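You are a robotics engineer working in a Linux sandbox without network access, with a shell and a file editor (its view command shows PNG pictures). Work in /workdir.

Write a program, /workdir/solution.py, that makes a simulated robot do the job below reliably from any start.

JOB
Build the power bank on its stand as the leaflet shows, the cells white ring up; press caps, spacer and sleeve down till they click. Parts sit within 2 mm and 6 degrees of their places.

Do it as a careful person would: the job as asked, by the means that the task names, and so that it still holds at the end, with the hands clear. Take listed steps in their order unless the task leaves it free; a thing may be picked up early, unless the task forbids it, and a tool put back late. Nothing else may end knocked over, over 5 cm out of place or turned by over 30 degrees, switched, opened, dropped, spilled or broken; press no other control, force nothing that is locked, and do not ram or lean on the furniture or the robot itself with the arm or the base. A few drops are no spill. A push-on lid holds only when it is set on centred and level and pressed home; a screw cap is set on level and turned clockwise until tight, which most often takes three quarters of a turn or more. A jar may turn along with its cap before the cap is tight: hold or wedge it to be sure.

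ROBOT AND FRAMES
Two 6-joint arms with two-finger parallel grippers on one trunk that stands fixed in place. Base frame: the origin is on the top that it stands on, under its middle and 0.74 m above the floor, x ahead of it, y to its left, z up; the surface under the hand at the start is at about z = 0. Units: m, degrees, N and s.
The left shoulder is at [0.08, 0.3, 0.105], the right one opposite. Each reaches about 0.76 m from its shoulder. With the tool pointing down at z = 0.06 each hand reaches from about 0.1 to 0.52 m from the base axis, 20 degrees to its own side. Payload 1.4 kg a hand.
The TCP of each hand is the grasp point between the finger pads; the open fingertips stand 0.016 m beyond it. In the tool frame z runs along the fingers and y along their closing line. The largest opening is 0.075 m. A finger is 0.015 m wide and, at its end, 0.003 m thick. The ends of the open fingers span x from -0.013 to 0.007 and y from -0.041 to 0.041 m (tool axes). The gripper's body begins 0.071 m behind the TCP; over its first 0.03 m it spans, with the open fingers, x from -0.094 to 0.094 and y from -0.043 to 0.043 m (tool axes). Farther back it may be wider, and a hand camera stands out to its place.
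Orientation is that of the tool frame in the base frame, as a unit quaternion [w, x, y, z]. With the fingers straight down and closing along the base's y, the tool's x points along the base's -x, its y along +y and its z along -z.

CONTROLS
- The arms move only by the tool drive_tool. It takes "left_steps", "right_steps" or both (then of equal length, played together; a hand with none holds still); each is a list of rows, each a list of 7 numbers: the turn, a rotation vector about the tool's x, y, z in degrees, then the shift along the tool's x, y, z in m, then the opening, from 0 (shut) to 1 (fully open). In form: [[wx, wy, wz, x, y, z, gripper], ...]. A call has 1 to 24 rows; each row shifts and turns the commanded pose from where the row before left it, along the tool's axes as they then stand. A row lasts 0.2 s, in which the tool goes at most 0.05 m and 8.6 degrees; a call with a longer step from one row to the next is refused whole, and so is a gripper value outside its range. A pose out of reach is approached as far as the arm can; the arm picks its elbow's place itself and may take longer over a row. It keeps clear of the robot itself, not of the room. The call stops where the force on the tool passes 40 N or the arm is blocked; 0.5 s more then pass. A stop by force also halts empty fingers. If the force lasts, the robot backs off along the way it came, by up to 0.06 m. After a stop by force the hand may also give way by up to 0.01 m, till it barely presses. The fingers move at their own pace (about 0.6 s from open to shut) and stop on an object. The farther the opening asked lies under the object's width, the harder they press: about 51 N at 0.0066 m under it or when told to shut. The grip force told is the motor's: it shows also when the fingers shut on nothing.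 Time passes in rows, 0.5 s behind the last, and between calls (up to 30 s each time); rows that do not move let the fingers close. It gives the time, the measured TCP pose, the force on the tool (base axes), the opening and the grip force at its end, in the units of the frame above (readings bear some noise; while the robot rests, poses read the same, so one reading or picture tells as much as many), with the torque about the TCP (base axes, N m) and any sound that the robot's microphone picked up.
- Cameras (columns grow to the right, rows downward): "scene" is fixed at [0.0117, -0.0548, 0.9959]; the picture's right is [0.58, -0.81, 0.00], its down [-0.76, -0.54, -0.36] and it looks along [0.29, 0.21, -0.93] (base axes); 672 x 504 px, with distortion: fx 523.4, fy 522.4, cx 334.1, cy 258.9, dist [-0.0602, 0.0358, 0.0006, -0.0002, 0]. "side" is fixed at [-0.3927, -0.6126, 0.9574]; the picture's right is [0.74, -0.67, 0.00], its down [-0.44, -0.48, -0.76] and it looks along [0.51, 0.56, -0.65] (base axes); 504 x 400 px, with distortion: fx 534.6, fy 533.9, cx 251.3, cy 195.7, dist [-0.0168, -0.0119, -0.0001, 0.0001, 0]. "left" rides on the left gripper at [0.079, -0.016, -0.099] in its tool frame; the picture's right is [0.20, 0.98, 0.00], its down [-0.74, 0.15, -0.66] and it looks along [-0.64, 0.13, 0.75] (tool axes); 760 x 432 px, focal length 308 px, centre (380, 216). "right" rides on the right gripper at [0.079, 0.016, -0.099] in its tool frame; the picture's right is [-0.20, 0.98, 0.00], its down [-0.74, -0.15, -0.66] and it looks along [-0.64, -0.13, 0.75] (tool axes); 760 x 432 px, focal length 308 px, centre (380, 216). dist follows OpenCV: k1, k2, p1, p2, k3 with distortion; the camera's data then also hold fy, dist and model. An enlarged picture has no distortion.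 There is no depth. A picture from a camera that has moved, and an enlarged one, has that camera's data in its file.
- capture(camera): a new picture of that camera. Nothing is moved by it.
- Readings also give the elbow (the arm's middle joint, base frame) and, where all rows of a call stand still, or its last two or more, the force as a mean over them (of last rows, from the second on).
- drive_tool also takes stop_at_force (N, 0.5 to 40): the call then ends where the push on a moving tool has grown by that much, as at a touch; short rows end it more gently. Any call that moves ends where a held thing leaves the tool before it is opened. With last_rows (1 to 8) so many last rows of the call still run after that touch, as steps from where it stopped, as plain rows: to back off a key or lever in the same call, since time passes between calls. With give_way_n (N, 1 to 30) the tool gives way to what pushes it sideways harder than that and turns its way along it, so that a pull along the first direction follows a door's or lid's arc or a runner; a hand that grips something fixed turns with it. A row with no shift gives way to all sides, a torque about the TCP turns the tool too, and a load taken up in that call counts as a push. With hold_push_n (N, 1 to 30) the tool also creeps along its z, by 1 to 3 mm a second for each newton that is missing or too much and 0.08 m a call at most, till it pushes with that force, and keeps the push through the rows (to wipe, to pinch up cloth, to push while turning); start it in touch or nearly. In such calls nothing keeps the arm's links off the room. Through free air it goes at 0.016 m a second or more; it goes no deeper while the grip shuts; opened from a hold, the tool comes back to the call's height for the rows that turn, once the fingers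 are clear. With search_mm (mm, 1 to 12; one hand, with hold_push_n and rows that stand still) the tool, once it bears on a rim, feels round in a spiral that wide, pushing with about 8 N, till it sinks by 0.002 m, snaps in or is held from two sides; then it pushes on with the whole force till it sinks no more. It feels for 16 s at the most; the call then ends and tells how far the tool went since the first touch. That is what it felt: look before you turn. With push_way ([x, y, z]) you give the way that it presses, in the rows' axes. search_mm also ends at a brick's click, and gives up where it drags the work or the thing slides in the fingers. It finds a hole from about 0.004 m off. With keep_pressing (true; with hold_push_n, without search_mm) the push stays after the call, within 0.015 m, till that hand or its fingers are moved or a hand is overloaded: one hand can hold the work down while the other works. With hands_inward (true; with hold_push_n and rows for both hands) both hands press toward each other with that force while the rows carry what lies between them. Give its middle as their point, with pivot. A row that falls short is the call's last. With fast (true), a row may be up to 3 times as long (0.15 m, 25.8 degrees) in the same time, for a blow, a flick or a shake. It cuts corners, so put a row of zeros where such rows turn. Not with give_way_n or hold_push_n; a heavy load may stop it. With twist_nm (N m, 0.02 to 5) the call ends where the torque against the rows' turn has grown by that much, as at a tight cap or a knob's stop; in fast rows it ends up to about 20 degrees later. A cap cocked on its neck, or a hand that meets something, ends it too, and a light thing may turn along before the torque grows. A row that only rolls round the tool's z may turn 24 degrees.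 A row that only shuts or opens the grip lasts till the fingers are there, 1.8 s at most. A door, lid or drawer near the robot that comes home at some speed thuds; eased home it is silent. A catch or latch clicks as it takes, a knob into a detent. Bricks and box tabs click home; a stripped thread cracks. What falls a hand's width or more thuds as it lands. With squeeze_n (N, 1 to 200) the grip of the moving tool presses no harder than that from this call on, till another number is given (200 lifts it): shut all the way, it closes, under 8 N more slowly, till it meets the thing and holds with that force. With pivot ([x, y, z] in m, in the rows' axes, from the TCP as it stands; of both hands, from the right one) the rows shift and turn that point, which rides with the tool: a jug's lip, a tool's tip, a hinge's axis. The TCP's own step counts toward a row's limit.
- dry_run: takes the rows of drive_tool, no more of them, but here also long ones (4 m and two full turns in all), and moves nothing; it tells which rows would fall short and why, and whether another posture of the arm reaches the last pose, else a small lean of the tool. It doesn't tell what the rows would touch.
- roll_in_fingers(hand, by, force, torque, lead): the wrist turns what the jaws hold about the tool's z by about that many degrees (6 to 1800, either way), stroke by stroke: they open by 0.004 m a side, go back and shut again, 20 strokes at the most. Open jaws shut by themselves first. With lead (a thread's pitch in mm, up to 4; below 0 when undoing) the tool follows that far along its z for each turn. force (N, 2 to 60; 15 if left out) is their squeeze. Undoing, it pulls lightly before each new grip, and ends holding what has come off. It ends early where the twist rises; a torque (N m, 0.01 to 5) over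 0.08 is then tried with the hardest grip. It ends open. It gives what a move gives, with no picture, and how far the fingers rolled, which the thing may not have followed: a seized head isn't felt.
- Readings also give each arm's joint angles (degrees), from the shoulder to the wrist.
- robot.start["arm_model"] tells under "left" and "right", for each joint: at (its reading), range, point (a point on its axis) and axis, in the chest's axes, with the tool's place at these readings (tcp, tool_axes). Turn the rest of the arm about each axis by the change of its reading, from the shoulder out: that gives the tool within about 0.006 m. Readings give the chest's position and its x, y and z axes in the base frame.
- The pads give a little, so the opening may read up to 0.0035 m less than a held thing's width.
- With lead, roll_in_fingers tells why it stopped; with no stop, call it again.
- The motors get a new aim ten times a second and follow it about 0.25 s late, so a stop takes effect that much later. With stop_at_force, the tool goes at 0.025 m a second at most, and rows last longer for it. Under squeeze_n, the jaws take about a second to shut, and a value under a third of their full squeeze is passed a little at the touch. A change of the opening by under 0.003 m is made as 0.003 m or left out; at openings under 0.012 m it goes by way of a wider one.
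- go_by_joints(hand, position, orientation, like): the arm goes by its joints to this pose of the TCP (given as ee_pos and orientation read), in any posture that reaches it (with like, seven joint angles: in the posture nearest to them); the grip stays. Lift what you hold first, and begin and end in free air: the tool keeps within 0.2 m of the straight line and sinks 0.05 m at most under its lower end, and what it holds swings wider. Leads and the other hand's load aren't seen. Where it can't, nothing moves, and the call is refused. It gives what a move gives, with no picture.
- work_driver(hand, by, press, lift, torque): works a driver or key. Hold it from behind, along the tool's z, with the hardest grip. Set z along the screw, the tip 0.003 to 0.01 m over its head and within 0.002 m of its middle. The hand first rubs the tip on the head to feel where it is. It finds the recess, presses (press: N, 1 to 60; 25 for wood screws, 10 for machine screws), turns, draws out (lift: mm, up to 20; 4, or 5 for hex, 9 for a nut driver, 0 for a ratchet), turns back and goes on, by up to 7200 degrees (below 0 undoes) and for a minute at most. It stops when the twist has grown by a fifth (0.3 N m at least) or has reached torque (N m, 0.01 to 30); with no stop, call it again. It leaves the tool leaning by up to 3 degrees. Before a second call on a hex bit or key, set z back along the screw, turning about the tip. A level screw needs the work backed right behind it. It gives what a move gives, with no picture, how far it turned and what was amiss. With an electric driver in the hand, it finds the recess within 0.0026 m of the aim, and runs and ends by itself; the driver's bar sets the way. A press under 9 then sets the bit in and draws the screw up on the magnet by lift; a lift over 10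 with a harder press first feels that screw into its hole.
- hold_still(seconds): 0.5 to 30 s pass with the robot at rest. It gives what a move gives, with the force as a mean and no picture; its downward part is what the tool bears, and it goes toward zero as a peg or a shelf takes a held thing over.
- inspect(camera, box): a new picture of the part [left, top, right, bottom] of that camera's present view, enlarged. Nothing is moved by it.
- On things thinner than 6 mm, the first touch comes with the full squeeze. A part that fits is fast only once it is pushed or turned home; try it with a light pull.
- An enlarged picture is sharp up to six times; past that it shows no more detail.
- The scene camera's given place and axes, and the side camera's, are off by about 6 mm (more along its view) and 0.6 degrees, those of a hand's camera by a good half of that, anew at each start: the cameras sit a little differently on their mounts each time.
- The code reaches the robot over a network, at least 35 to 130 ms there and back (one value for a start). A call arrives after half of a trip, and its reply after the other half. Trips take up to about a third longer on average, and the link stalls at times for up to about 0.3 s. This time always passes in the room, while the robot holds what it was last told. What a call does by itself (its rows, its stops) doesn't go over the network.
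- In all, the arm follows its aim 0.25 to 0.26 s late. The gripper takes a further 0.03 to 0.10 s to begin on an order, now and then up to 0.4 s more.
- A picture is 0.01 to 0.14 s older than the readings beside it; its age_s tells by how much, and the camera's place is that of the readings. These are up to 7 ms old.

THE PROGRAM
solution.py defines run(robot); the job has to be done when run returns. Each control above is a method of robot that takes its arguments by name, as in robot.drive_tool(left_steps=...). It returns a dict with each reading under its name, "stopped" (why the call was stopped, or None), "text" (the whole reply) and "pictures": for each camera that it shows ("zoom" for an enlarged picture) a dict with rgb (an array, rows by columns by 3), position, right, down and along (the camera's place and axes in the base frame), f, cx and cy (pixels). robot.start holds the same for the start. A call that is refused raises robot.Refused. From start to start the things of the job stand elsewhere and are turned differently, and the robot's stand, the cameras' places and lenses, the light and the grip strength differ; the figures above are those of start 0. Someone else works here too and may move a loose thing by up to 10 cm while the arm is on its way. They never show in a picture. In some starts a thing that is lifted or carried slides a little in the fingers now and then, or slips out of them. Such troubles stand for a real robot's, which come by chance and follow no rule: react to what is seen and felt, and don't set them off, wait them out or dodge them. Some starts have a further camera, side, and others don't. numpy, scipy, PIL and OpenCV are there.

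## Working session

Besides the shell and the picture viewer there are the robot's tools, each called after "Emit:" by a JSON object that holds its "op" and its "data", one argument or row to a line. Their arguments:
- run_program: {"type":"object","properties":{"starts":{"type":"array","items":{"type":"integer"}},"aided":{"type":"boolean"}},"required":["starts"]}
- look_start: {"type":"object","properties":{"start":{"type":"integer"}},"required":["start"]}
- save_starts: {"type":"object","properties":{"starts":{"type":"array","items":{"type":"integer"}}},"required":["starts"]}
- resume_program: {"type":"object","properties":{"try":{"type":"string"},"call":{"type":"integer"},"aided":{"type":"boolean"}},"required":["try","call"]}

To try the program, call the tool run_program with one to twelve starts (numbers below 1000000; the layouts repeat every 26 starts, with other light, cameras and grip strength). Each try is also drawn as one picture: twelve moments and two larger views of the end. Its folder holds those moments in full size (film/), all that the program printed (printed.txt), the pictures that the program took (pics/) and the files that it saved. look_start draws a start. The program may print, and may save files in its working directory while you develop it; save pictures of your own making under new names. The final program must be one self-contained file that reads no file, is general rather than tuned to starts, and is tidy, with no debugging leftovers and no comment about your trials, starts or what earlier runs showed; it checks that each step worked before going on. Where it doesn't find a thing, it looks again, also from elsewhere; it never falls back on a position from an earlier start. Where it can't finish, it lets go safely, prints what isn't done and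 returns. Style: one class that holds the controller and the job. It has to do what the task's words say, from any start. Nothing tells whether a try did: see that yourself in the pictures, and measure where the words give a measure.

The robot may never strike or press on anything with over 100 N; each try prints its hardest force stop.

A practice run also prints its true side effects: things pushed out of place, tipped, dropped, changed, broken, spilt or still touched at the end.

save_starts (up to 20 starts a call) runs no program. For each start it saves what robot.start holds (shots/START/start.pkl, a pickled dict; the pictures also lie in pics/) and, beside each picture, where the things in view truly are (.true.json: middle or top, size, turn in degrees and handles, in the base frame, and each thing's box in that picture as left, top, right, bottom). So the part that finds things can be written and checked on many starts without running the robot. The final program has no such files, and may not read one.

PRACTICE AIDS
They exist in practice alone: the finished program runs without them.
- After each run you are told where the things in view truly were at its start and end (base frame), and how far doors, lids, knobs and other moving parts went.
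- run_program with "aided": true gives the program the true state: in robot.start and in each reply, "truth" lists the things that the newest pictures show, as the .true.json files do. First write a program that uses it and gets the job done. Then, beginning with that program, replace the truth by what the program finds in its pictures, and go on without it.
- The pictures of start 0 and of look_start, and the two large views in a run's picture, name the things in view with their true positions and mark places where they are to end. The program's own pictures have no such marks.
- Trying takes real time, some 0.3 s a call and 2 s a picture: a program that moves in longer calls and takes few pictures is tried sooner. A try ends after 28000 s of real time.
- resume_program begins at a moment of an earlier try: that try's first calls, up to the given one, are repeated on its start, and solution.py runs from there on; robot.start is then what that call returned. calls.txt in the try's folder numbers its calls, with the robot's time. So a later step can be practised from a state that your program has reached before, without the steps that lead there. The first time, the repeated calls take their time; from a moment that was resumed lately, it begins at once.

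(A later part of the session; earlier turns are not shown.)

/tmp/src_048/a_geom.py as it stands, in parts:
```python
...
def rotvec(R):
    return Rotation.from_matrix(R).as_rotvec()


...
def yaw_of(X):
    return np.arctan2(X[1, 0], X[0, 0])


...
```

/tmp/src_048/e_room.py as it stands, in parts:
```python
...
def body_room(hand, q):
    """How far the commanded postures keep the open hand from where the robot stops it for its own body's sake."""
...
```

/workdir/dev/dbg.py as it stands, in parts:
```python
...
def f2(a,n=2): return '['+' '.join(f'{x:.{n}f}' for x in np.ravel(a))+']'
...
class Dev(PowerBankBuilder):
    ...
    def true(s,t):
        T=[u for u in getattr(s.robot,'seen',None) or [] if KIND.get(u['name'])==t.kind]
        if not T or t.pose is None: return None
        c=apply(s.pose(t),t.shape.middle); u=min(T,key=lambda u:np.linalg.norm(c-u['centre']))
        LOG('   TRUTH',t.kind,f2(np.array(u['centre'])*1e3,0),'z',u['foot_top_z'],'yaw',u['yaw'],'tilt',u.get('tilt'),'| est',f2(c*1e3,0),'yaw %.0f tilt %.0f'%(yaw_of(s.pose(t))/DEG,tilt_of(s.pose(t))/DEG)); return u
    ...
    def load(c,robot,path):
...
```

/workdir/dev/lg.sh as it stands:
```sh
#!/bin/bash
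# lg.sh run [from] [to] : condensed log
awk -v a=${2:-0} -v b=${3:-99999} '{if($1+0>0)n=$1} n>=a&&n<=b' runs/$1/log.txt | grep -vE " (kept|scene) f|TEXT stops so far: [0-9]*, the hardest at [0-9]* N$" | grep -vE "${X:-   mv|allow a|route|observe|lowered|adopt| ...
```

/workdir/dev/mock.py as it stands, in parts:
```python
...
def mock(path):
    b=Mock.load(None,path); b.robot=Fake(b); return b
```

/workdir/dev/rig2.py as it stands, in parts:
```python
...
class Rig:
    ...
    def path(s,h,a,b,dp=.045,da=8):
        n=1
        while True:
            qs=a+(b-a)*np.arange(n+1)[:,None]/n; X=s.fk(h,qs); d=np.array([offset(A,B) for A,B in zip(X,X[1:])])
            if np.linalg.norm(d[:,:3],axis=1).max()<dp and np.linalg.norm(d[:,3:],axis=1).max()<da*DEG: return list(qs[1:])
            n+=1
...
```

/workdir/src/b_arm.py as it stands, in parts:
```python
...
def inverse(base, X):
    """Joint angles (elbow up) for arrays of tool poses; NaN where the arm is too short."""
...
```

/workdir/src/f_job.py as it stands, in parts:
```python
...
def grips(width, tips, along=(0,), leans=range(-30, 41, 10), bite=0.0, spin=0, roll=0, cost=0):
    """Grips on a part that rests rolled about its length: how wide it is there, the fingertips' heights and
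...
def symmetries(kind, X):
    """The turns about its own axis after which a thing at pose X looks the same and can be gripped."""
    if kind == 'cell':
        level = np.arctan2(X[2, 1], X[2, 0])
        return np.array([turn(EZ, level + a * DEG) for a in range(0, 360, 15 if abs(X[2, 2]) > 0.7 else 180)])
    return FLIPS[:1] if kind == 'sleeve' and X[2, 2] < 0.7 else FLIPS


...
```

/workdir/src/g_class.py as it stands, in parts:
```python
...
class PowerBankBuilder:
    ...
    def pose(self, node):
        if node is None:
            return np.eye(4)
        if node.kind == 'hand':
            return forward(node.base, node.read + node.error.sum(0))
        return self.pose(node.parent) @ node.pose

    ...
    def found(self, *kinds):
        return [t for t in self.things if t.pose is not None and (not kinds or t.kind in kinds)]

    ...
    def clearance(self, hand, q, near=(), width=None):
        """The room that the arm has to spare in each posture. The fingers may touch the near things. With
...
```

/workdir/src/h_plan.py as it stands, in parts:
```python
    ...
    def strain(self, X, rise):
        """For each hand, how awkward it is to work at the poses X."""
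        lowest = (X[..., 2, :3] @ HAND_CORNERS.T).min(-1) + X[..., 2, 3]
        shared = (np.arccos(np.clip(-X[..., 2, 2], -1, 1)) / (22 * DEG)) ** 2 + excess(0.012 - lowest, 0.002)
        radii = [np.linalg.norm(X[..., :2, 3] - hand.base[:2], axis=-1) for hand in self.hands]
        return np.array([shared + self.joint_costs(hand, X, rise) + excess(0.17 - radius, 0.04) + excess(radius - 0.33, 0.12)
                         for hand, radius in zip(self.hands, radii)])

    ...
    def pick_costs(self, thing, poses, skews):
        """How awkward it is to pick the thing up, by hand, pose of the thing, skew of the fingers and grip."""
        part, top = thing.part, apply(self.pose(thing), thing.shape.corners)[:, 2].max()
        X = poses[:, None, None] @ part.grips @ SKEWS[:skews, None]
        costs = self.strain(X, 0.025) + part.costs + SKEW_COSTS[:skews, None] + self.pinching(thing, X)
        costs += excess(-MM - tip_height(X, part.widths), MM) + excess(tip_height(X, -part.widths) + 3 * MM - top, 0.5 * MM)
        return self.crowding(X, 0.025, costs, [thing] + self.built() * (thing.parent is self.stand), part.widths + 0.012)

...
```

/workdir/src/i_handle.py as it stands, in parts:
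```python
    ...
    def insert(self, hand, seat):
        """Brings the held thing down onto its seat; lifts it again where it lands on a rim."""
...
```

```bash
cd /workdir; sed -n 291,570p src/i_handle.py; cat dev/dbg.py
```

```text
        return q, offset(entry, forward(hand.base, q + hand.error.sum(0)) @ hand.held.pose)

    def align(self, hand, seat):
        """Sets all joints but the shoulder for the entry, so that the last descent needs that joint alone.
        Each round turns just the joints whose own scatter is less than the miss that they mend."""
        thing = hand.held
        weights = np.array([1, 1, 0, 0.03, 0.03, lever(thing.shape)]) / MM
        goal = self.posture(hand, self.place_of(thing, seat, thing.part.lead) @ inv(thing.pose))
        goal[1] -= 0.008 / self.reach(hand)
        for attempt in range(12):
            self.approach(hand, goal)
            self.watch(hand)
            entry = self.place_of(thing, seat, thing.part.lead)
            posture, miss = self.crossing(hand, entry, hand.read)
            self.note('align', thing, miss, sideways(miss, thing.shape))
            if sideways(miss, thing.shape) < (0.7 + 0.05 * attempt) * MM and np.linalg.norm(miss[3:5]) < 1.3 * DEG:
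                break
            rates = np.array([self.crossing(hand, entry, hand.read + 1e-3 * e)[1] - miss for e in np.eye(6)]).T / 1e-3
            goal = hand.read + best_turns(rates * weights[:, None], miss * weights)
            gap = (self.crossing(hand, entry, goal)[0][1] - goal[1]) * self.reach(hand)
            if not 0.0055 < gap < 0.013:
                goal[1] += (gap - 0.008) / self.reach(hand)
        return posture[1]

    def push(self, hand):
        return self.reading[hand.name + '_contact_force'][2]

    def sink(self, hand, seat, shoulder):
        """Lowers the held thing by the shoulder, past the given angle, till it is in or bears on something."""
        part = hand.held.part
        way = shoulder - hand.read[1] + part.sink / self.reach(hand)
        self.follow(hand, hand.read + np.outer(eased(8), SHOULDER_ONLY * way), None)
        for _ in range(8):
            inside = self.misfit(hand.held, seat)[1] < part.lead - part.sink + 0.5 * MM
            if inside or self.push(hand) > (8 if part.sink > 2 * MM else 3):
                break
            self.send(hand, [hand.aim + SHOULDER_ONLY * 0.003 / self.reach(hand)])

    def insert(self, hand, seat):
        """Brings the held thing down onto its seat; lifts it again where it lands on a rim."""
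        thing, part = hand.held, hand.held.part
        self.attempt = (hand.name, self.place_of(thing, seat) @ inv(thing.pose))
        for _ in range(3):
            self.regard(hand, self.place_of(thing, seat, part.lead + 0.02), (0.065, -0.065))
            view = self.photograph(hand.camera)
            if thing.kind == 'cell' and thing.strayed and self.read_ends([view], thing):
                raise Trouble('the cell is upside down')
            if not any([self.observe(view, guide, 0.6, (STILL, SHOVE)[:1 + (guide is self.stand)]) for guide in self.guides(thing)]):
                raise Trouble('the stand is not in sight')
            self.sink(hand, seat, self.align(hand, seat))
            self.watch(hand)
            aside, height, _ = self.misfit(thing, seat)
            if aside < 1.6 * MM if part.sink <= 2 * MM else aside < 3.5 * MM and height < part.lead - part.sink / 2:
                if part.lead > 0.01:
                    self.glide(hand, self.place_of(thing, seat, -0.004) @ inv(thing.pose), 0.015, scatter=None)
                return
            self.rise(hand, max(part.lead - height, 0) + 0.015)
        raise Trouble(f'the {thing.kind} does not go in')

    def press(self, hand):
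        """Sends the command on down past what the tool bears on, till it clicks or pushes hard enough."""
        X, clicks = forward(hand.base, hand.aim), self.clicks
        self.unsure(self.stand, 1, 0, 0, 0.5)
        try:
            for depth in np.arange(1, 19) * self.give(hand):
                self.send(hand, [inverse(hand.base, shift(z=-depth) @ X)] * 2)
                self.note('press', depth, self.push(hand) / 1000, self.pose(hand)[2, 3])
                if self.clicks > clicks or self.push(hand) > 36:
                    break
            self.send(hand, [inverse(hand.base, shift(z=-d) @ X) for d in np.linspace(depth, 0, 4)[1:]])
        except Trouble:
            if 'force' not in str(self.reading['stopped']):
                raise

    def relax(self, hand):
        """Takes the load off a held part, since a loaded catch would throw it out as the fingers open."""
        self.send(hand, [hand.read + hand.sag - 0.8 * hand.friction * SHOULDER_ONLY] * 2)

    def tap(self, hand, thing, grip, along):
        """Presses a cap home with the fingertips, so far along it from its middle."""
        height, gap = np.multiply(thing.part.press, MM)
        touch = shift(along, 0, height) @ touching(grip)
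        self.grip(hand, gap, squeeze_n=20)
        self.glide(hand, shift(z=0.012) @ self.pose(thing) @ touch)
        self.look(hand, self.guides(thing)[:1] + [thing] * (thing.kind != 'foot cap'))
        self.lower(hand, shift(z=0.002) @ self.pose(thing) @ touch, 0.01)
        self.glide(hand, shift(z=-0.004) @ self.pose(thing) @ touch, 0.012, scatter=None)
        self.press(hand)
        self.rise(hand, 0.03)
        self.grip(hand, 0.045)

    def check(self, hand, thing, seat):
        """Looks whether the thing, let go, is on its seat. The foot cap doesn't show in the stand's dark pocket."""
        self.restart(thing, self.stand, inv(self.pose(self.stand)) @ self.place_of(thing, seat, 1 * MM), STILL)
        self.unsure(thing, 1.5, 2.5, 2, 1.5)
        if thing.kind == 'foot cap':
            return self.look(hand, [self.stand])[0]
        view = self.photograph(hand.camera, self.guides(thing) + [thing])
        for guide in self.guides(thing):
            self.observe(view, guide)
        if not self.observe(view, thing, 0.6, (STILL, spread(5, 5, 5, 6, 5, 0.01 if thing.kind == 'cell' else 5))):
            self.miss(thing)
            raise Trouble(f'the {thing.kind} is not where it was let go')
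        aside, height, tilt = self.misfit(thing, seat)
        return aside < 2.5 * MM and height < 3 * MM and tilt < 4 * DEG

    def fit(self, hand, seat):
        """Fits the held thing. A part that snaps in is home when it has clicked, any other when it is seen to be."""
        thing, part, clicks, grip = hand.held, hand.held.part, self.clicks, inv(hand.held.pose)
        try:
            self.insert(hand, seat)
            if part.press == 'held' and self.clicks == clicks:
                self.press(hand)
            if part.press and self.clicks == clicks:
                self.relax(hand)
            self.release(hand, self.stand, 0.015 if thing.kind == 'board' else 0.007)
        except Trouble:
            if thing.last is None or np.linalg.norm(apply(inv(self.pose(self.stand) @ seat), thing.last)[:2]) > 0.008:
                raise
            print(f'The {thing.kind} has slipped out right over its place.')
            thing.last = None
            self.grip(hand, 0.045)
            self.rise(hand, 0.025)
        home = self.clicks > clicks or self.check(hand, thing, seat)
        if part.press:
            for along in (0, 0.3, -0.3):
                if home and part.press != 'held' and self.clicks == clicks:
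                    self.tap(hand, thing, grip, along * (thing.shape.high[0] - 0.006))
            home = self.clicks > clicks
        self.note('fitted', thing, home, self.clicks - clicks)
        if not home:
            raise Trouble(f'the {thing.kind} is not home')
        thing.seat = seat
        if part.press:
            self.restart(thing, self.stand, seat, spread(0.3, 0.3, 0.3, 0.3, 0.2, 0.3))
        else:
            self.expect(self.stand, thing, seat, 0.6, 0.6, 0.6, 1, 0.5, 0.7)

    # ------------------------------------------------------------ the job

    def loose(self, part):
        """The loose parts of a kind; where none is known, it is looked for from ever other places."""
        for bearings in LOOKOUTS:
            if things := [t for t in self.found(part.kind) if t.seat is None]:
                return things
            self.look_around(bearings)
        raise Trouble(f'no {part.kind} is in sight')

    def fetch(self, part):
        """Gets a loose part of this kind into a hand that can fit it; gives the hand and the seat."""
        things = self.loose(part)
        for reluctance in (0, 6, 12, 24, 48, 96):
            if part.kind == 'sleeve' and self.pose(things[0])[2, 2] < 0.7:
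                self.stand_up(things[0], 3 * reluctance)
                continue
            leg = min((self.plan(t, reluctance) for t in things), key=lambda leg: leg.cost)
            self.note('plan', leg)
            things = [leg.thing]
            if leg.effort > 18:
                cost, hand, touch, pull = self.way_out(leg.thing)
                self.note('WAYOUT', leg.effort / 1000, cost / 1000, hand and hand.name, pull is not None and pull[:3, 3])
                if cost + 8 + reluctance < leg.effort:
                    self.drag(hand, leg.thing, touch, pull)
                    continue
            self.pick(leg)
            if leg.seat is not None:
                return leg.hand, leg.seat
            self.set_aside(leg.hand)
        raise Trouble(f'the {part.kind} cannot be brought to the stand')

    def look_around(self, bearings):
        """Swings the folded arms to the bearings, and looks what has gone from its place and where it is."""
        for hand, bearing in zip(self.hands, bearings):
            self.park(hand, bearing)
        views = [self.kept(self.photograph(hand.camera)) for hand in self.hands] + [self.overview()]
        for thing in self.found():
            if thing is self.stand:
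                self.observe(views[-1], thing, 0.7, (STILL, SHOVE, 50 * SHOVE))
            elif thing.parent is None and self.gone(views[-1], thing):
                self.miss(thing)
        self.search(views)
        for thing in self.things:
            if thing.last is not None or thing.pose is None and thing.part.seats:
                self.track_down(thing, views)
        if all(thing.last is None for thing in self.things):
            self.review(views)

    def review(self, views):
        """Looks, from the top down, whether parts that only rest in their seats have been knocked off."""
        for part in reversed(PARTS.values()):
            things = self.built(part.kind)
            if things and (part.press or not part.seats):
                return
            fallen = [thing for thing in things if not self.in_place(thing, views[-1])]
            for thing in fallen:
                self.miss(thing)
            if len(fallen) < len(things):
                return

    def let_go(self):
        """Draws the hands back from whatever they are close to, and sets down what they hold."""
        for hand in self.hands:
            if hand.held and self.width(hand) < 0.4 * hand.bite:
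                self.lose(hand)
            if self.clearance(hand, hand.read) < 0 < body_room(hand, self.posture(hand, shift(z=0.03) @ self.pose(hand))):
                self.rise(hand, 0.03)
            if hand.held and hand.held.home is None:
                self.set_aside(hand)
            elif hand.held:
                self.put_down(hand, hand.held.home)

    def recover(self):
        """After a trouble: notes the grip that failed, frees the hands, and looks what has changed."""
        self.failures += [self.attempt] * bool(self.attempt)
        self.attempt = None
        self.let_go()
        self.look_around(LOOKOUTS[0])

    def wanted(self):
        """The parts that are still to be fitted, in the leaflet's order."""
        return [part for part in PARTS.values() if len(self.built(part.kind)) < len(part.seats)]

    def build(self):
        troubles, calm = [], True
        while self.wanted():
            part = self.wanted()[0]
            try:
                if calm:
                    self.fit(*self.fetch(part))
                    self.caution = 0.004
                    self.note('done', part)
                else:
                    self.recover()
                    calm = True
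            except self.setbacks as trouble:
                print(f'{part.kind}: {trouble}')
                self.note('TROUBLE', str(trouble))
                calm = False
                troubles.append(len(self.built()))
                if troubles.count(troubles[-1]) == 14:
                    raise Trouble(f'the {part.kind} could not be fitted') from trouble

    def withdraw(self):
        """Sets down whatever is still held, and folds the arms away from the stand."""
        for _ in range(3):
            try:
                self.let_go()
                for hand in self.hands:
                    self.park(hand, -45 if self.pose(self.stand)[1, 3] / hand.base[1] > 1.2 else 60)
                return
            except self.setbacks as trouble:
                print(f'withdrawing: {trouble}')

    def note(self, *what):
        pass

    def run(self):
        try:
            self.survey()
            try:
                self.build()
            finally:
                self.withdraw()
        except self.setbacks as trouble:
            print(f'Giving up: {trouble}.')
        missing = [part.kind for part in self.wanted()]
        print('Not fitted: ' + ', '.join(missing) + '.' if missing else 'The power bank is built.')


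def run(robot):
    PowerBankBuilder(robot).run()
from lib import *
import lib,os
U=np.array([MM]*3+[DEG]*3)
class Counter:
    def __init__(s,robot,n=0): s._r=robot; s.n=n; s.start=robot.start; s.Refused=robot.Refused; s.last=robot.start; s.truth={}
    def __getattr__(s,k):
        f=getattr(s._r,k)
        def g(**kw):
            s.n+=1; r=f(**kw)
            if r.get('truth'): s.seen=r['truth']
            if 'text' in r and k not in('inspect','capture'):
                t=[l for l in r['text'].split('\n') if not l.startswith(('left_','right_','chest','clock','truth','stops so far')) and 'allow a turn' not in l]
                if any(t): LOG('   TEXT',' | '.join(t)[:300])
            return r
        return g
_log=[None]
def LOG(*a):
    if _log[0] is None: _log[0]=open('log.txt','w')
    print(*a,file=_log[0],flush=True)
def f2(a,n=2): return '['+' '.join(f'{x:.{n}f}' for x in np.ravel(a))+']'
def pack(v): return Record(**{**{k:x for k,x in v.__dict__.items() if k not in('tints','coarse')},'image':cv2.imencode('.jpg',np.clip(v.image*.8,0,255).astype(np.uint8),[1,97,cv2.IMWRITE_JPEG_SAMPLING_FACTOR,cv2.IMWRITE_JPEG_SAMPLING_FACTOR_444])[1]})
class Dev(PowerBankBuilder):
    keep=True
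    def __init__(s,robot):
        super().__init__(Counter(robot)); s.obs=[]
    def note(s,what,*a):
        n=s.robot.n
        if what in('observe','fingers','adopt'):
            view,thing,Z,fit,good=a
            LOG(n,what,thing.kind,getattr(view.camera,'name','kept'),'f%d'%view.f,'OK' if good else 'NO',*(['None'] if fit is None else ['m%.2f s%.2f'%(fit.match,fit.share),f2(offset(Z,fit.pose)/U,1)]))
            if s.keep and view.image.shape[0]<1000:
                if not hasattr(view,'id'):
                    view.id=len(glob.glob('view*.jpg')); cv2.imwrite('view%03d.jpg'%view.id,np.clip(view.image[...,::-1]*.8,0,255).astype(np.uint8),[1,96])
                with open('obs.pkl','ab') as f: pickle.dump(dict(n=n,id=view.id,f=view.f,centre=view.centre,kind=thing.kind,Z=Z,fit=fit,good=good,held=any(thing.parent is h for h in s.hands),built=getattr(thing,'seat',None) is not None,
                    blockers=[(Y,next((k for k in MODELS if MODELS[k] is m),None) or m.bodies[0][0][0,1]*2-.00036,g) for Y,m,g in (s.blockers(view,thing,Z) if what!='fingers' else [])]),f)
        elif what=='closeup':
            if s.keep:
                s.views=[pack(v) for v in a[1]+a[2]+a[3]]; s.extra=(s.things.index(a[0]) if False else [t is a[0] for t in s.things].index(True),a[4],s.true(a[0])); s.snap('close%d'%n); s.views=None
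        elif what=='route': LOG(n,'route',a[0].name,'%.1f'%(a[1]*1e3),f2(np.array(a[2])[:,:3]/DEG,0))
        elif what=='plan':
            l=a[0]; g=s.pose(l.thing)@l.turn@l.grip@l.skew; LOG(n,'PLAN',l.thing.kind,f2(s.pose(l.thing)[:3,3]*1e3,0),'tilt %.0f'%(tilt_of(s.pose(l.thing))/DEG),l.hand.name,'w%.0f'%(l.width*1e3),'skew',f2(rotvec(l.skew[:3,:3])[::2]/DEG,0),'tip',f2(apply(l.grip,EZ*TIP)*1e3,0),'lean %.0f roll %.0f cost %.1f'%(np.arcsin(-g[2,0])/DEG,np.arcsin(g[2,1])/DEG,l.cost),'seat %.0f/%d'%(l.seat[0,3]*1e3,l.seat[0,0]) if l.seat is not None else 'aside')
        elif what=='misfit': LOG(n,what,a[0].kind,f2(a[1]/U,1),'F',f2([s.push(h) for h in s.hands if h.held],1))
        elif what=='done': s.tell(a[0].kind); s.snap('%s%d'%(a[0].kind.replace(' ',''),len(s.built(a[0].kind))))
        else: LOG(n,what,*[x.kind if hasattr(x,'kind') else f2(x/U) if np.shape(x)==(6,) else f2(x*1e3,0) if np.shape(x)==(3,) else '%.2f'%(x*1e3) if isinstance(x,float) else x for x in a])
    def follow(s,hand,goals,scatter=2.,**o):
        r0=hand.read
        try: super().follow(hand,goals,scatter,**o)
        finally: LOG(s.robot.n,'   mv',hand.name[0],len(goals),'t%.0f'%s.reading['clock'],'d',f2((goals[-1]-r0)/DEG,1),'miss',f2((hand.read-goals[-1])/DEG),'F',f2(s.reading[hand.name+'_contact_force'],1))
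    def send(s,hand,aims,**o):
        r0,a0=hand.read,hand.aim
        try: super().send(hand,aims,**o)
        finally:
            if s.keep:
                with open('moves.pkl','ab') as f: pickle.dump(dict(n=s.robot.n,hand=hand.name,r0=r0,a0=a0,aims=np.array(aims),r1=hand.read,held=hand.held and hand.held.kind,F=s.reading[hand.name+'_contact_force'],T=s.reading[hand.name+'_torque'],who=[sys._getframe(k).f_code.co_name for k in (1,2,3,4)],stop=s.reading['stopped'],sag=hand.sag,fr=hand.friction,t=s.reading['clock']),f)
    def search(s,views):
        if not isinstance(s.robot,Record):
            s.views=[pack(v) for v in views]
            s.snap('search%d'%s.robot.n); s.views=None
        return super().search(views)
    def true(s,t):
        T=[u for u in getattr(s.robot,'seen',None) or [] if KIND.get(u['name'])==t.kind]
        if not T or t.pose is None: return None
        c=apply(s.pose(t),t.shape.middle); u=min(T,key=lambda u:np.linalg.norm(c-u['centre']))
        LOG('   TRUTH',t.kind,f2(np.array(u['centre'])*1e3,0),'z',u['foot_top_z'],'yaw',u['yaw'],'tilt',u.get('tilt'),'| est',f2(c*1e3,0),'yaw %.0f tilt %.0f'%(yaw_of(s.pose(t))/DEG,tilt_of(s.pose(t))/DEG)); return u
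    def identify(s,t,*a):
        r=super().identify(t,*a); LOG(s.robot.n,'IDENT',r); s.true(t); return r
    def tell(s,*kinds):
        T=getattr(s.robot,'seen',None)
        if not T: return
        st=[t for t in T if 'stand' in t['name']]
        if st: s.tstand=st[0]
        S=inv(flat(*s.tstand['centre'][:2],0,s.tstand['yaw']*DEG))
        for t in T:
            c=apply(S,t['centre'])
            if KIND.get(t['name']) in kinds and np.linalg.norm(c[:2])<.07: LOG('   TRUE',KIND[t['name']],f2(c*1e3,1),t['foot_top_z'],'yaw',(t['yaw']-s.tstand['yaw']+90)%180-90,'tilt',t.get('tilt'))
    def snap(s,tag):
        r=s.robot; s.robot=None; sb=s.__dict__.pop('setbacks',None); s.n=r.n; fl=s.field; s.field=None; rd=s.reading; s.reading={k:v for k,v in rd.items() if k!='pictures'}
        pickle.dump(s.__dict__,open(f'state_{tag}.pkl','wb')); s.robot=r; s.setbacks=sb; s.field=fl; s.reading=rd; LOG('SNAP',tag,r.n)
    @classmethod
    def load(c,robot,path):
        s=c.__new__(c); s.__dict__=pickle.load(open(path,'rb')); s.robot=Counter(robot,s.n) if robot else Record(n=0)
        s.setbacks=(Trouble,np.linalg.LinAlgError)+((robot.Refused,) if robot else ())
        for t in s.things:
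            t.shape=MODELS[t.kind]; t.part=PARTS[t.kind]
            if not hasattr(t,'seat'): t.seat=np.eye(4) if t.kind=='stand' else None if not t.built else min((x@F for x in t.part.seats for F in FLIPS),key=lambda X:np.abs(X-t.pose).sum())
        if not any(t.kind=='holder' for t in s.things): s.things.insert(7,s.new_node('holder',None,None,np.eye(6),shape=MODELS['holder'],part=PARTS['holder'],seat=None,last=None))
        s.__dict__.setdefault('clicks',0); s.__dict__.setdefault('caution',.004); s.__dict__.setdefault('failures',[]); s.__dict__.setdefault('attempt',None); s.__dict__.setdefault('cards',np.zeros(COLUMNS.shape[:2],bool))
        for t in s.things: t.__dict__.setdefault('last',None); t.__dict__.setdefault('tried',[]); t.__dict__.setdefault('strayed',False)
        for h in s.hands:
            h.__dict__.setdefault('anchored',True)
            if not hasattr(h,'lag_cov'): h.lag_cov=np.tile(np.diag([0.3 * DEG, 0.15 * DEG]) ** 2, (6, 1, 1))
        for v in getattr(s,'views',None) or []: v.image=cv2.imdecode(v.image,1).astype(np.float32)/.8
        if not robot: s.keep=False
        elif 'left_joint angles' in robot.start:
            old=s.reading; s.reading=robot.start
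            d=max(np.abs(s.joints(h.name)-h.read).max()/DEG+100*abs(s.width(h)-old[h.name+'_width'])*5 for h in s.hands); LOG('LOAD diff %.2f'%d)
            assert d<2,'replay diverged %.1f'%d
            s.take_reading(robot.start)
        else: s.reading=dict(s.reading)
        return s

class Dropper(Dev):
    """opens the fingers somewhere on a carry"""
    chance=0.; rng=np.random.default_rng()
    def send(s,hand,aims,**o):
        who=[sys._getframe(k).f_code.co_name for k in (1,2,3,4) ]
        if hand.held and s.chance and ('rise' in who or 'travel' in who) and s.rng.random()<(s.chance*.25 if 'rise' in who else s.chance):
            k=s.rng.integers(min(3,len(aims)-1),len(aims)); rows=[]; keep=hand.opening; s.chance=0
            X=forward(hand.base,np.array([hand.aim]+list(aims[:k+2])))
            for j,(A,B) in enumerate(zip(X,X[1:])):
                d=offset(A,B); rows.append([*(d[3:]/DEG).tolist(),*d[:3].tolist(),(keep if j<k-1 else s.width(hand)+.005)/.075])
            for f in range(0,len(rows),24): s.take_reading(s.robot.drive_tool(**{hand.name+'_steps':rows[f:f+24]}))
            hand.aim=aims[:k+2][-1]; hand.opening=s.width(hand); LOG(s.robot.n,'INJECT',who[2:],k,len(aims),s.reading['text'].count('thud'))
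            s.lose(hand); raise Trouble('injected drop')
        return super().send(hand,aims,**o)
    only=None
    def loose(s,part): return [s.only] if s.only is not None else super().loose(part)
```

```bash
cd /workdir; X='route|adopt' W=170 dev/lg.sh 049_start5 25 140 | head -70; echo; grep -h -E "WAYOUT|dragged|PLAN|TROUBLE" runs/049_start31/log.txt
```

```text
SNAP survey 36
36 PLAN dust cap [119 269 -0] tilt 0 left w12 skew [0 -18] tip [0 0 7] lean -28 roll 9 cost 48.1 aside
36 WAYOUT 38.56 27.27 right [69 -40 0]
37    mv l 22 t42 d [104.7 0.3 0.2 -0.1 0.1 0.1] miss [-0.20 0.78 0.46 -0.24 1.00 0.20] F [1.0 -0.9 0.6]
38    mv r 19 t46 d [31.2 52.3 -41.4 -33.2 1.5 63.7] miss [0.27 0.02 0.38 0.32 -0.06 0.04] F [-0.6 -3.9 -1.0]
41 observe dust cap right f307 OK m1.00 s1.00 [9.3 -3.1 4.7 -0.8 -0.4 -0.6]
   TEXT every row is in reach
43    mv r 6 t49 d [2.0 5.7 -4.2 -2.9 -1.0 2.6] miss [0.06 0.34 -0.96 0.69 -0.05 -0.32] F [-1.4 -4.5 -0.3]
44 observe dust cap right f1230 OK m1.00 s1.00 [2.2 2.0 4.4 -0.4 -0.2 1.0]
   TEXT every row is in reach
46    mv r 5 t51 d [0.1 -0.8 3.9 -3.6 0.6 -0.3] miss [0.00 0.46 -0.21 -0.55 -0.10 0.31] F [1.0 3.2 0.8]
46 lowered [-0.71 1.09 3.05 -0.22 -0.21 0.30]
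   TEXT every row is in reach
48    mv r 8 t53 d [-0.0 0.1 2.4 -2.2 0.1 -0.3] miss [-0.09 0.11 -0.54 -1.66 0.11 0.31] F [-0.7 1.8 1.8]
   TEXT every row is in reach
50    mv r 24 t59 d [-8.8 -5.5 10.2 -2.2 4.0 -8.2] miss [0.53 0.65 -0.63 -1.02 1.91 0.74] F [-0.3 4.4 1.9]
50 dragged [8.31 5.43 12.75 -2.04 1.20 0.14] 1.90
51    mv r 7 t61 d [-1.2 -4.5 0.5 4.1 0.6 -1.1] miss [-0.10 1.11 -0.14 -0.30 -0.17 0.27] F [0.1 1.6 -0.3]
53 observe dust cap right f307 NO None
53 LOST dust cap [178 238 4]
TROUBLE2 the dust cap is not where it was set down
54    mv r 6 t64 d [-1.1 -3.5 -0.4 4.0 0.5 -0.9] miss [-0.04 0.55 -0.02 -0.06 -0.19 -0.05] F [0.5 0.7 -1.0]
56    mv r 36 t72 d [-128.0 -46.4 31.4 38.5 -7.9 -55.7] miss [-0.20 -0.82 -0.54 0.66 -0.00 0.00] F [0.9 -2.0 1.7]
68 LOST cell [168 201 33]
SNAP search68 68
68 rough dust cap [116 260 6]
70    mv r 40 t86 d [136.7 51.5 -45.2 -25.2 20.1 -35.7] miss [0.24 0.85 -1.04 1.44 -0.05 0.04] F [0.4 4.0 1.3]
73    mv r 2 t88 d [-0.5 -1.4 3.1 -2.9 0.2 -0.3] miss [0.21 0.66 0.04 -0.63 -0.06 0.11] F [0.6 4.4 0.2]
   TRUTH dust cap [122 258 5] z [-0.003, 0.012] yaw 157.0 tilt 58 | est [118 259 -0] yaw -16 tilt 81
SNAP close75 75
75 identify dust cap 80:7/54 99:9/55 21:0/0 158:0/0 36:0/29 143:0/30 0r:3/51 59r:26/61 59r:144/86 90r:0/41 90r:3/51 180r:0/40 57:0/0 122:20/65 58:132/85 121:0/46
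75 IDENT True
   TRUTH dust cap [122 258 5] z [-0.003, 0.012] yaw 157.0 tilt 58 | est [116 256 5] yaw 159 tilt 58
75 rough cell [198 185 9]
   TEXT every row is in reach
78    mv r 40 t102 d [-136.4 -50.9 43.6 26.6 -20.1 35.9] miss [-0.20 -1.12 0.46 -0.14 -0.00 -0.20] F [0.7 -0.9 0.7]
79    mv l 15 t106 d [-113.0 -13.3 21.0 -6.4 13.6 -91.2] miss [-0.38 -0.32 -0.02 0.06 -0.29 -0.03] F [1.4 -0.6 1.7]
83    mv l 40 t117 d [24.6 0.3 -2.1 1.7 -29.8 184.4] miss [-0.14 0.83 0.25 -0.06 0.46 -0.60] F [-0.6 -0.4 1.0]
   TRUTH cell [202 185 9] z [-0.001, 0.019] yaw -113.0 tilt 90 | est [198 186 11] yaw -118 tilt 94
SNAP close85 85
85 identify cell 93:398/94 86:415/94 67:173/87 112:437/97 0r:0/6 90r:422/92 90r:432/91 89:405/92 90:396/93 90:427/95 89:393/93
85 ends 0 0
85 IDENT True
   TRUTH cell [202 185 9] z [-0.001, 0.019] yaw -113.0 tilt 90 | est [198 188 10] yaw -115 tilt 89
85 PLAN dust cap [115 252 3] tilt 58 left w12 skew [-15 18] tip [0 0 6] lean 2 roll -46 cost 63.8 aside
85 WAYOUT 55.56 14.45 right [80 0 0]
87    mv l 38 t130 d [88.7 11.7 -20.2 5.0 15.1 -92.8] miss [0.30 -0.22 0.26 -0.14 0.10 0.60] F [0.4 -1.5 -1.8]
89    mv r 38 t139 d [136.7 46.2 -34.1 -32.1 5.5 81.6] miss [-0.13 -0.44 -0.17 0.14 -0.08 0.19] F [1.1 0.8 1.5]
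92 observe dust cap right f307 OK m0.96 s1.00 [1.3 -2.5 4.6 -0.2 -0.1 -0.0]
   TEXT every row is in reach
94    mv r 8 t142 d [0.8 9.6 -5.4 -3.9 -0.3 0.5] miss [-0.02 -0.66 1.27 -1.46 0.07 0.05] F [-1.7 -4.6 -0.8]
95 observe dust cap right f1230 OK m0.71 s0.79 [0.6 0.7 2.4 -0.5 -0.3 -0.4]
   TEXT every row is in reach
97    mv r 5 t144 d [0.2 0.9 0.9 -1.3 -0.5 0.4] miss [0.03 0.21 0.22 -0.01 0.07 -0.04] F [-0.7 -0.8 1.4]
97 lowered [0.67 -1.96 2.08 0.31 0.14 -0.04]
   TEXT every row is in reach
99    mv r 7 t146 d [-0.0 0.5 1.8 -2.7 -0.1 0.0] miss [-0.07 -0.40 -0.83 -1.54 -0.13 -0.03] F [0.7 -0.5 2.6]
   TEXT every row is in reach
101    mv r 24 t152 d [-8.7 7.1 -11.4 8.1 3.7 -8.0] miss [0.29 0.13 -0.56 -0.15 -0.03 0.10] F [-2.8 -5.0 -0.3]
101 dragged [1.82 -1.06 10.19 -0.55 -0.09 -0.25] -0.30
102    mv r 7 t154 d [-0.6 -5.3 2.4 2.9 0.2 -0.5] miss [0.39 0.77 0.18 -0.23 -0.14 0.24] F [1.4 3.8 0.3]
104 observe dust cap right f307 NO None
104 LOST dust cap [194 263 5]
TROUBLE2 the dust cap is not where it was set down
106    mv r 41 t165 d [-128.5 -57.3 44.9 31.8 -8.4 -74.2] miss [0.20 0.98 0.06 -0.04 0.40 0.00] F [0.1 -0.1 1.1]
SNAP search118 118
118 rough dust cap [122 270 5]
120    mv r 40 t177 d [135.3 53.8 -52.1 -21.9 19.7 -36.4] miss [0.09 -0.15 -1.09 -0.51 -0.11 0.29] F [-0.4 -2.9 -1.3]
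123    mv r 2 t180 d [-0.0 -0.5 2.7 -0.5 0.1 -0.2] miss [-0.07 0.04 1.07 -0.15 0.01 -0.07] F [2.5 4.4 0.8]
   TRUTH dust cap [128 269 5] z [0.0, 0.009] yaw 155.0 tilt 180 | est [121 270 3] yaw -11 tilt 52

64 PLAN dust cap [118 269 -0] tilt 0 left w12 skew [0 -18] tip [0 0 7] lean -28 roll 9 cost 45.9 aside
64 WAYOUT 36.32 30.28 right [69 -40 0]
92 PLAN dust cap [231 250 -0] tilt 0 left w12 skew [0 0] tip [0 0 6] lean 10 roll -0 cost 0.4 seat 26/1
```

```bash
cd /workdir; cat dev/brk.py; ls runs/049_start5 | head -30; ls shots/5/pics; sed -n 1,60p src/c_shapes.py
```

```text
"""brk.py state kind : cost breakdown of the best picks"""
from mock import *
def breakdown(b,thing,top=14):
    part=thing.part; turns=symmetries(thing.kind,b.pose(thing)); skews=SKEWS
    X=b.pose(thing)@turns[:,None,None]@part.grips@skews[:,None]
    topz=apply(b.pose(thing),thing.shape.corners)[:,2].max()
    c0=part.costs+SKEW_COSTS[:,None]+0*X[...,0,0]; c1=excess(-MM-tip_height(X,part.widths),MM); c2=excess(tip_height(X,-part.widths)+3*MM-topz,.5*MM)
    st=b.strain(X,.025); tot=b.crowding(X,.025,st+c0+c1+c2,[thing],part.widths+.012)
    for i in np.argsort(tot,None)[:top]:
        h,t,s,k=np.unravel_index(i,tot.shape); hand=b.hands[h]; Y=X[t,s,k]; q=inverse(hand.base,Y)-hand.error.sum(0)
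        print(hand.name,'w%.0f'%(part.widths[k]*1e3),'skew',f2(rotvec(skews[s][:3,:3])[::2]/DEG,0),'lean %.0f roll %.0f'%(np.arcsin(-Y[2,0])/DEG,np.arcsin(Y[2,1])/DEG),'tot %.1f'%tot[h,t,s,k],'base %.0f low %.0f up %.0f strain %.0f'%(c0[t,s,k],c1[t,s,k],c2[t,s,k],st[h,t,s,k]),'q',f2(q/DEG,0),'body %.1f clear %.1f'%(body_room(hand,q+hand.sag)*1e3,b.clearance(hand,q,[thing],part.widths[k]+.012)*1e3))
if __name__=='__main__':
    b=mock(sys.argv[1]); 
    for t in b.found(sys.argv[2]):
        if t.seat is None: print(f2(b.pose(t)[:3,3]*1e3,0),yaw_of(b.pose(t))/DEG); breakdown(b,t)
calls.txt
film
film.png
log.txt
moves.pkl
obs.pkl
pics
printed.txt
solution.py
state_close125.pkl
state_close75.pkl
state_close85.pkl
state_search118.pkl
state_search36.pkl
state_search68.pkl
state_survey.pkl
view000.jpg
view001.jpg
view002.jpg
view003.jpg
view004.jpg
view005.jpg
view006.jpg
view007.jpg
view008.jpg
view009.jpg
view010.jpg
view011.jpg
view012.jpg
view013.jpg
000_left.json
000_left.png
000_left.true.json
000_right.json
000_right.png
000_right.true.json
000_scene.json
000_scene.png
000_scene.true.json
000_side.json
000_side.png
000_side.true.json


# ---------------------------------------------------------------- the parts

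def model(bodies, loops=(), plain=False):
    """A thing as convex bodies and level loops on the first of them. Each comes with the colour
    weights under which its inside is brighter than its surroundings (None: its outline is unused).
    The bodies of a plain thing don't show against each other."""
    corners = np.vstack([points for points, _ in bodies])
    return Record(bodies=bodies, loops=loops, plain=plain, bounds=[planes(points) for points, _ in bodies],
                  corners=corners[ConvexHull(corners).vertices], low=corners.min(0), high=corners.max(0),
                  middle=(corners.min(0) + corners.max(0)) / 2)


def jaws(width):
    """Both fingers and the gripper's body in the tool's axes."""
    tip = [(5.8, 0, 16), (-4.6, 0, 16), (7, 1.7, 15.4), (6.8, 2.73, 15), (-4.6, 2, 15.4),
           (5, 0, -3), (-21.3, 0, -3), (6.8, 5.9, -3), (-19, 4, -3)]
    root = [(7.5, 0, -2), (-21, 0, -2), (7.5, 6.5, -2), (-21, 6.5, -2), (-55, 0, -32),
            (7.5, 0, -57), (-95, 0, -45), (-95, 30, -45), (7.5, 31, -45), (7.5, 31, -57)]
    return model([((np.array(points) * MM + EY * (width / 2 + 0.18 * MM)) * [1, side, 1], weights)
                  for points, weights in ((tip, DARK), (root, None)) for side in (1, -1)] +
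                 [(slab(104, 90, 1, -80, -56, x=-43, steps=1), None)])


DARK, LIGHT = (-0.25, -0.45, -0.3), (0.7, -0.1, 0.4)
ROW = np.arange(-2, 3) * 21.0
PINS, PORTS = (-47.0, 47.0), (-26.0, 26.0)
MODELS = {
    'stand': model([(slab(150.1, 80.1, 5.4, 13.4, 13.8), (-0.1, -0.9, 1))],
                   [(rounded(121, 37.4, 16.4, 17), (0.5, 0.5, 0)), (rounded(114.8, 30.8, 13.1, 16.5), (-0.5, -0.5, 0))]),
    'holder': model([(slab(167.4, 43, 3, 0, 16), DARK)], [(disc(11, 16, x, steps=8, phase=0.5), DARK) for x in ROW * 32 / 21]),
    'foot cap': model([(np.vstack([slab(113.4, 29.4, 12.6, 0, 4.5, 0.6), slab(109.6, 26, 11, 5, 9.8, 0.3)]),
                        (-0.4, -0.4, -0.2))]),
    'plate': model([(slab(105.2, 21.4, 8.8, 0, 1.2), (1, -0.6, -0.4))] +
                   [(np.vstack([disc(5.8, 1.2, x), disc(5.2, 3, x)]), (-0.9, 0.1, 0.8)) for x in ROW]),
    'spacer': model([(slab(106.2, 22.2, 8.9, 0, 22, 0.25, steps=3), LIGHT)],
                    [(disc(9.8, 22, x, steps=12, phase=0.5), DARK) for x in ROW]),
    'cell': model([(np.vstack([disc(8.7, 0), disc(9.2, 0.5), disc(9.2, 63.4), disc(8.9, 63.8)]), (0.5, -1, 0.6)),
                   (np.vstack([disc(4.1, 64), disc(4.1, 65)]), None)], [(disc(7.33, 64.2), (0, 1, 0))]),
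    'bridge': model([(slab(109.6, 25.4, 10.7, 0, 10.3, 1), (1, -1, 0))],
                    [(rounded(6.2, 12.2, 1, 10.4, x), (0, 0.5, 0.5)) for x in ROW]),
    'board': model([(slab(101.8, 18.5, 5.8, 0, 1.6), (-1, 0.7, -0.2))] +
                   [(slab(14.2, 6.6, 0.3, 1.6, 10.2, 0, x, steps=1), None) for x in PORTS],
                   [(disc(1.85, 1.6, x), (1, -0.6, 0)) for x in PINS] +
                   [(rounded(12.6, 5, 0.1, 10.2, x, steps=1), DARK) for x in PORTS]),
    'sleeve': model([(slab(113.4, 29.4, 12.6, 0, 86), (-0.4, -0.6, 1))] +
                    [(slab(60.4, 0.1, 0.01, 35.7, 54, y=y, steps=1), (0.6, 0, -0.6)) for y in (-14.65, 14.65)],
                    [(rounded(111, 27, 11.4, z), (0.3, 0, -1)) for z in (0, 86)]),
    'top cap': model([(slab(113.4, 29.4, 12.6, 3.2, 7, 0.45), LIGHT), (slab(109.6, 26, 11, 0, 3.2), None)],
                     [(rounded(15.4, 7.4, 0.1, 7, x, steps=1), DARK) for x in PORTS] + [(disc(4.5, 7.5), DARK)]),
    'dust cap': model([(slab(20, 12, 2.6, 5, 9, 0.4), (1, -0.4, -0.6)), (slab(13.7, 6, 0.5, 0, 5), (1, -0.4, -0.6))],
                      plain=True),
}
```

View /workdir/runs/049_start5/film.png

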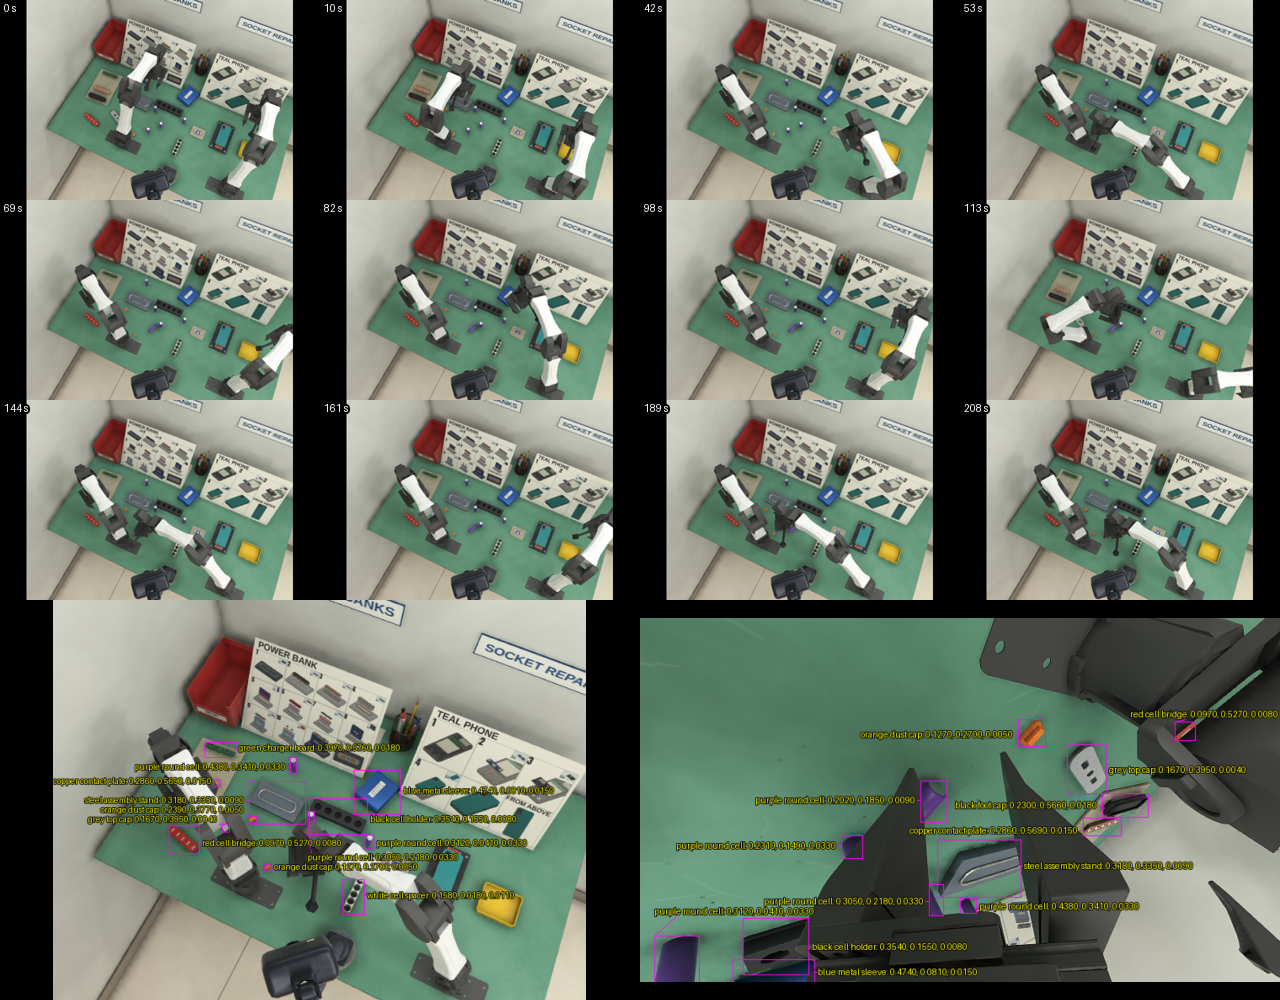

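```bash
cd /workdir; export OMP_NUM_THREADS=1; ls runs/048_start57/state_* | tr '\n' ' '; cat > /tmp/b2.py <<'E'
import sys; sys.path.insert(0,'/workdir/dev')
from mock import *
b=mock(sys.argv[1])
t=min([t for t in b.found('dust cap') if t.seat is None],key=lambda t:np.linalg.norm(b.pose(t)[:3,3]-BASES['left']))
print(f2(b.pose(t)[:3,3]*1e3,0),yaw_of(b.pose(t))/DEG)
part=t.part; turns=symmetries(t.kind,b.pose(t)); skews=SKEWS
X=b.pose(t)@turns[:,None,None]@part.grips@skews[:,None]
tot=b.pick_costs(t,b.pose(t)@turns,len(SKEWS)); st=b.strain(X,.025)
for hh in (0,1):
  for i in np.argsort(tot[hh],None)[:7]:
    h=hh; tt,s,k=np.unravel_index(i,tot.shape[1:]); hand=b.hands[h]; Y=X[tt,s,k]; q=inverse(hand.base,Y)-hand.error.sum(0)
    print(hand.name,'w%.0f'%(part.widths[k]*1e3),'skew',f2(rotvec(skews[s][:3,:3])[::2]/DEG,0),'lean %.0f roll %.0f'%(np.arcsin(-Y[2,0])/DEG,np.arcsin(Y[2,1])/DEG),'tot %.1f'%tot[h,tt,s,k],'strain %.0f'%(st[h,tt,s,k]),'q',f2(q/DEG,0),'body %.1f clear %.1f'%(body_room(hand,q+hand.sag)*1e3,b.clearance(hand,q,[t],part.widths[k]+.012)*1e3))
E
python3 /tmp/b2.py runs/048_start57/state_topcap1.pkl; grep -h -A3 '"orange dust cap' shots/5/pics/000_scene.true.json | head -0; python3 - <<'E'
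import json
for s in (5,31):
    for t in json.load(open(f'/workdir/shots/{s}/pics/000_scene.true.json')):
        if isinstance(t,dict) and 'dust' in t['name']: print(s,t)
E
```

```text
runs/048_start57/state_board1.pkl runs/048_start57/state_bridge1.pkl runs/048_start57/state_cell1.pkl runs/048_start57/state_cell2.pkl runs/048_start57/state_cell3.pkl runs/048_start57/state_cell4.pkl runs/048_start57/state_cell5.pkl runs/048_start57/state_close282.pkl runs/048_start57/state_close523.pkl runs/048_start57/state_close640.pkl runs/048_start57/state_dustcap1.pkl runs/048_start57/state_footcap1.pkl runs/048_start57/state_plate1.pkl runs/048_start57/state_search276.pkl runs/048_start57/state_search36.pkl runs/048_start57/state_search497.pkl runs/048_start57/state_search514.pkl runs/048_start57/state_search587.pkl runs/048_start57/state_search614.pkl runs/048_start57/state_search631.pkl runs/048_start57/state_search657.pkl runs/048_start57/state_search671.pkl runs/048_start57/state_search695.pkl runs/048_start57/state_search719.pkl runs/048_start57/state_search737.pkl runs/048_start57/state_search753.pkl runs/048_start57/state_search773.pkl runs/048_start57/state_sleeve1.pkl runs/048_start57/state_spacer1.pkl runs/048_start57/state_survey.pkl runs/048_start57/state_topcap1.pkl [119 268 0] 173.21070642084453
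left w12 skew [-30 0] lean -10 roll 29 tot 41.8 strain 8 q [-48 -2 53 66 16 -41] body -3.8 clear -7.8
left w12 skew [-15 -18] lean -14 roll 20 tot 42.4 strain 7 q [-26 -6 53 65 7 -35] body -1.2 clear -5.2
left w12 skew [-15 -18] lean -24 roll 22 tot 50.0 strain 28 q [-24 6 48 68 5 -31] body 8.8 clear 2.2
left w12 skew [-15 -18] lean -24 roll 22 tot 50.4 strain 39 q [-24 6 49 67 5 -31] body 8.9 clear 0.2
left w12 skew [-15 -18] lean -14 roll 20 tot 53.5 strain 7 q [-26 -6 53 66 7 -35] body -1.1 clear -5.1
left w12 skew [-30 0] lean -20 roll 28 tot 55.1 strain 42 q [-43 6 49 67 13 -33] body 2.4 clear -1.6
left w12 skew [-30 0] lean -10 roll 29 tot 57.3 strain 8 q [-48 -3 53 67 16 -41] body -3.8 clear -7.8
right w12 skew [-30 0] lean 10 roll 29 tot 43.5 strain 6 q [81 45 -13 29 -8 87] body -4.5 clear -8.5
right w12 skew [-30 0] lean 10 roll 29 tot 48.5 strain 6 q [81 45 -13 29 -8 87] body -2.5 clear -6.5
right w12 skew [-30 0] lean -0 roll 30 tot 53.8 strain 6 q [78 46 -13 29 2 90] body -0.0 clear -10.1
right w12 skew [-30 0] lean -10 roll 29 tot 67.6 strain 6 q [75 47 -13 28 12 92] body 10.0 clear -12.0
right w12 skew [-30 0] lean -0 roll 30 tot 69.8 strain 6 q [78 45 -13 29 2 90] body 2.0 clear -10.1
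right w12 skew [-30 0] lean -20 roll 28 tot 72.4 strain 40 q [72 49 -14 28 22 94] body 10.8 clear -7.5
right w12 skew [-30 0] lean -20 roll 28 tot 75.1 strain 29 q [72 49 -14 28 22 94] body 10.9 clear -7.5
```

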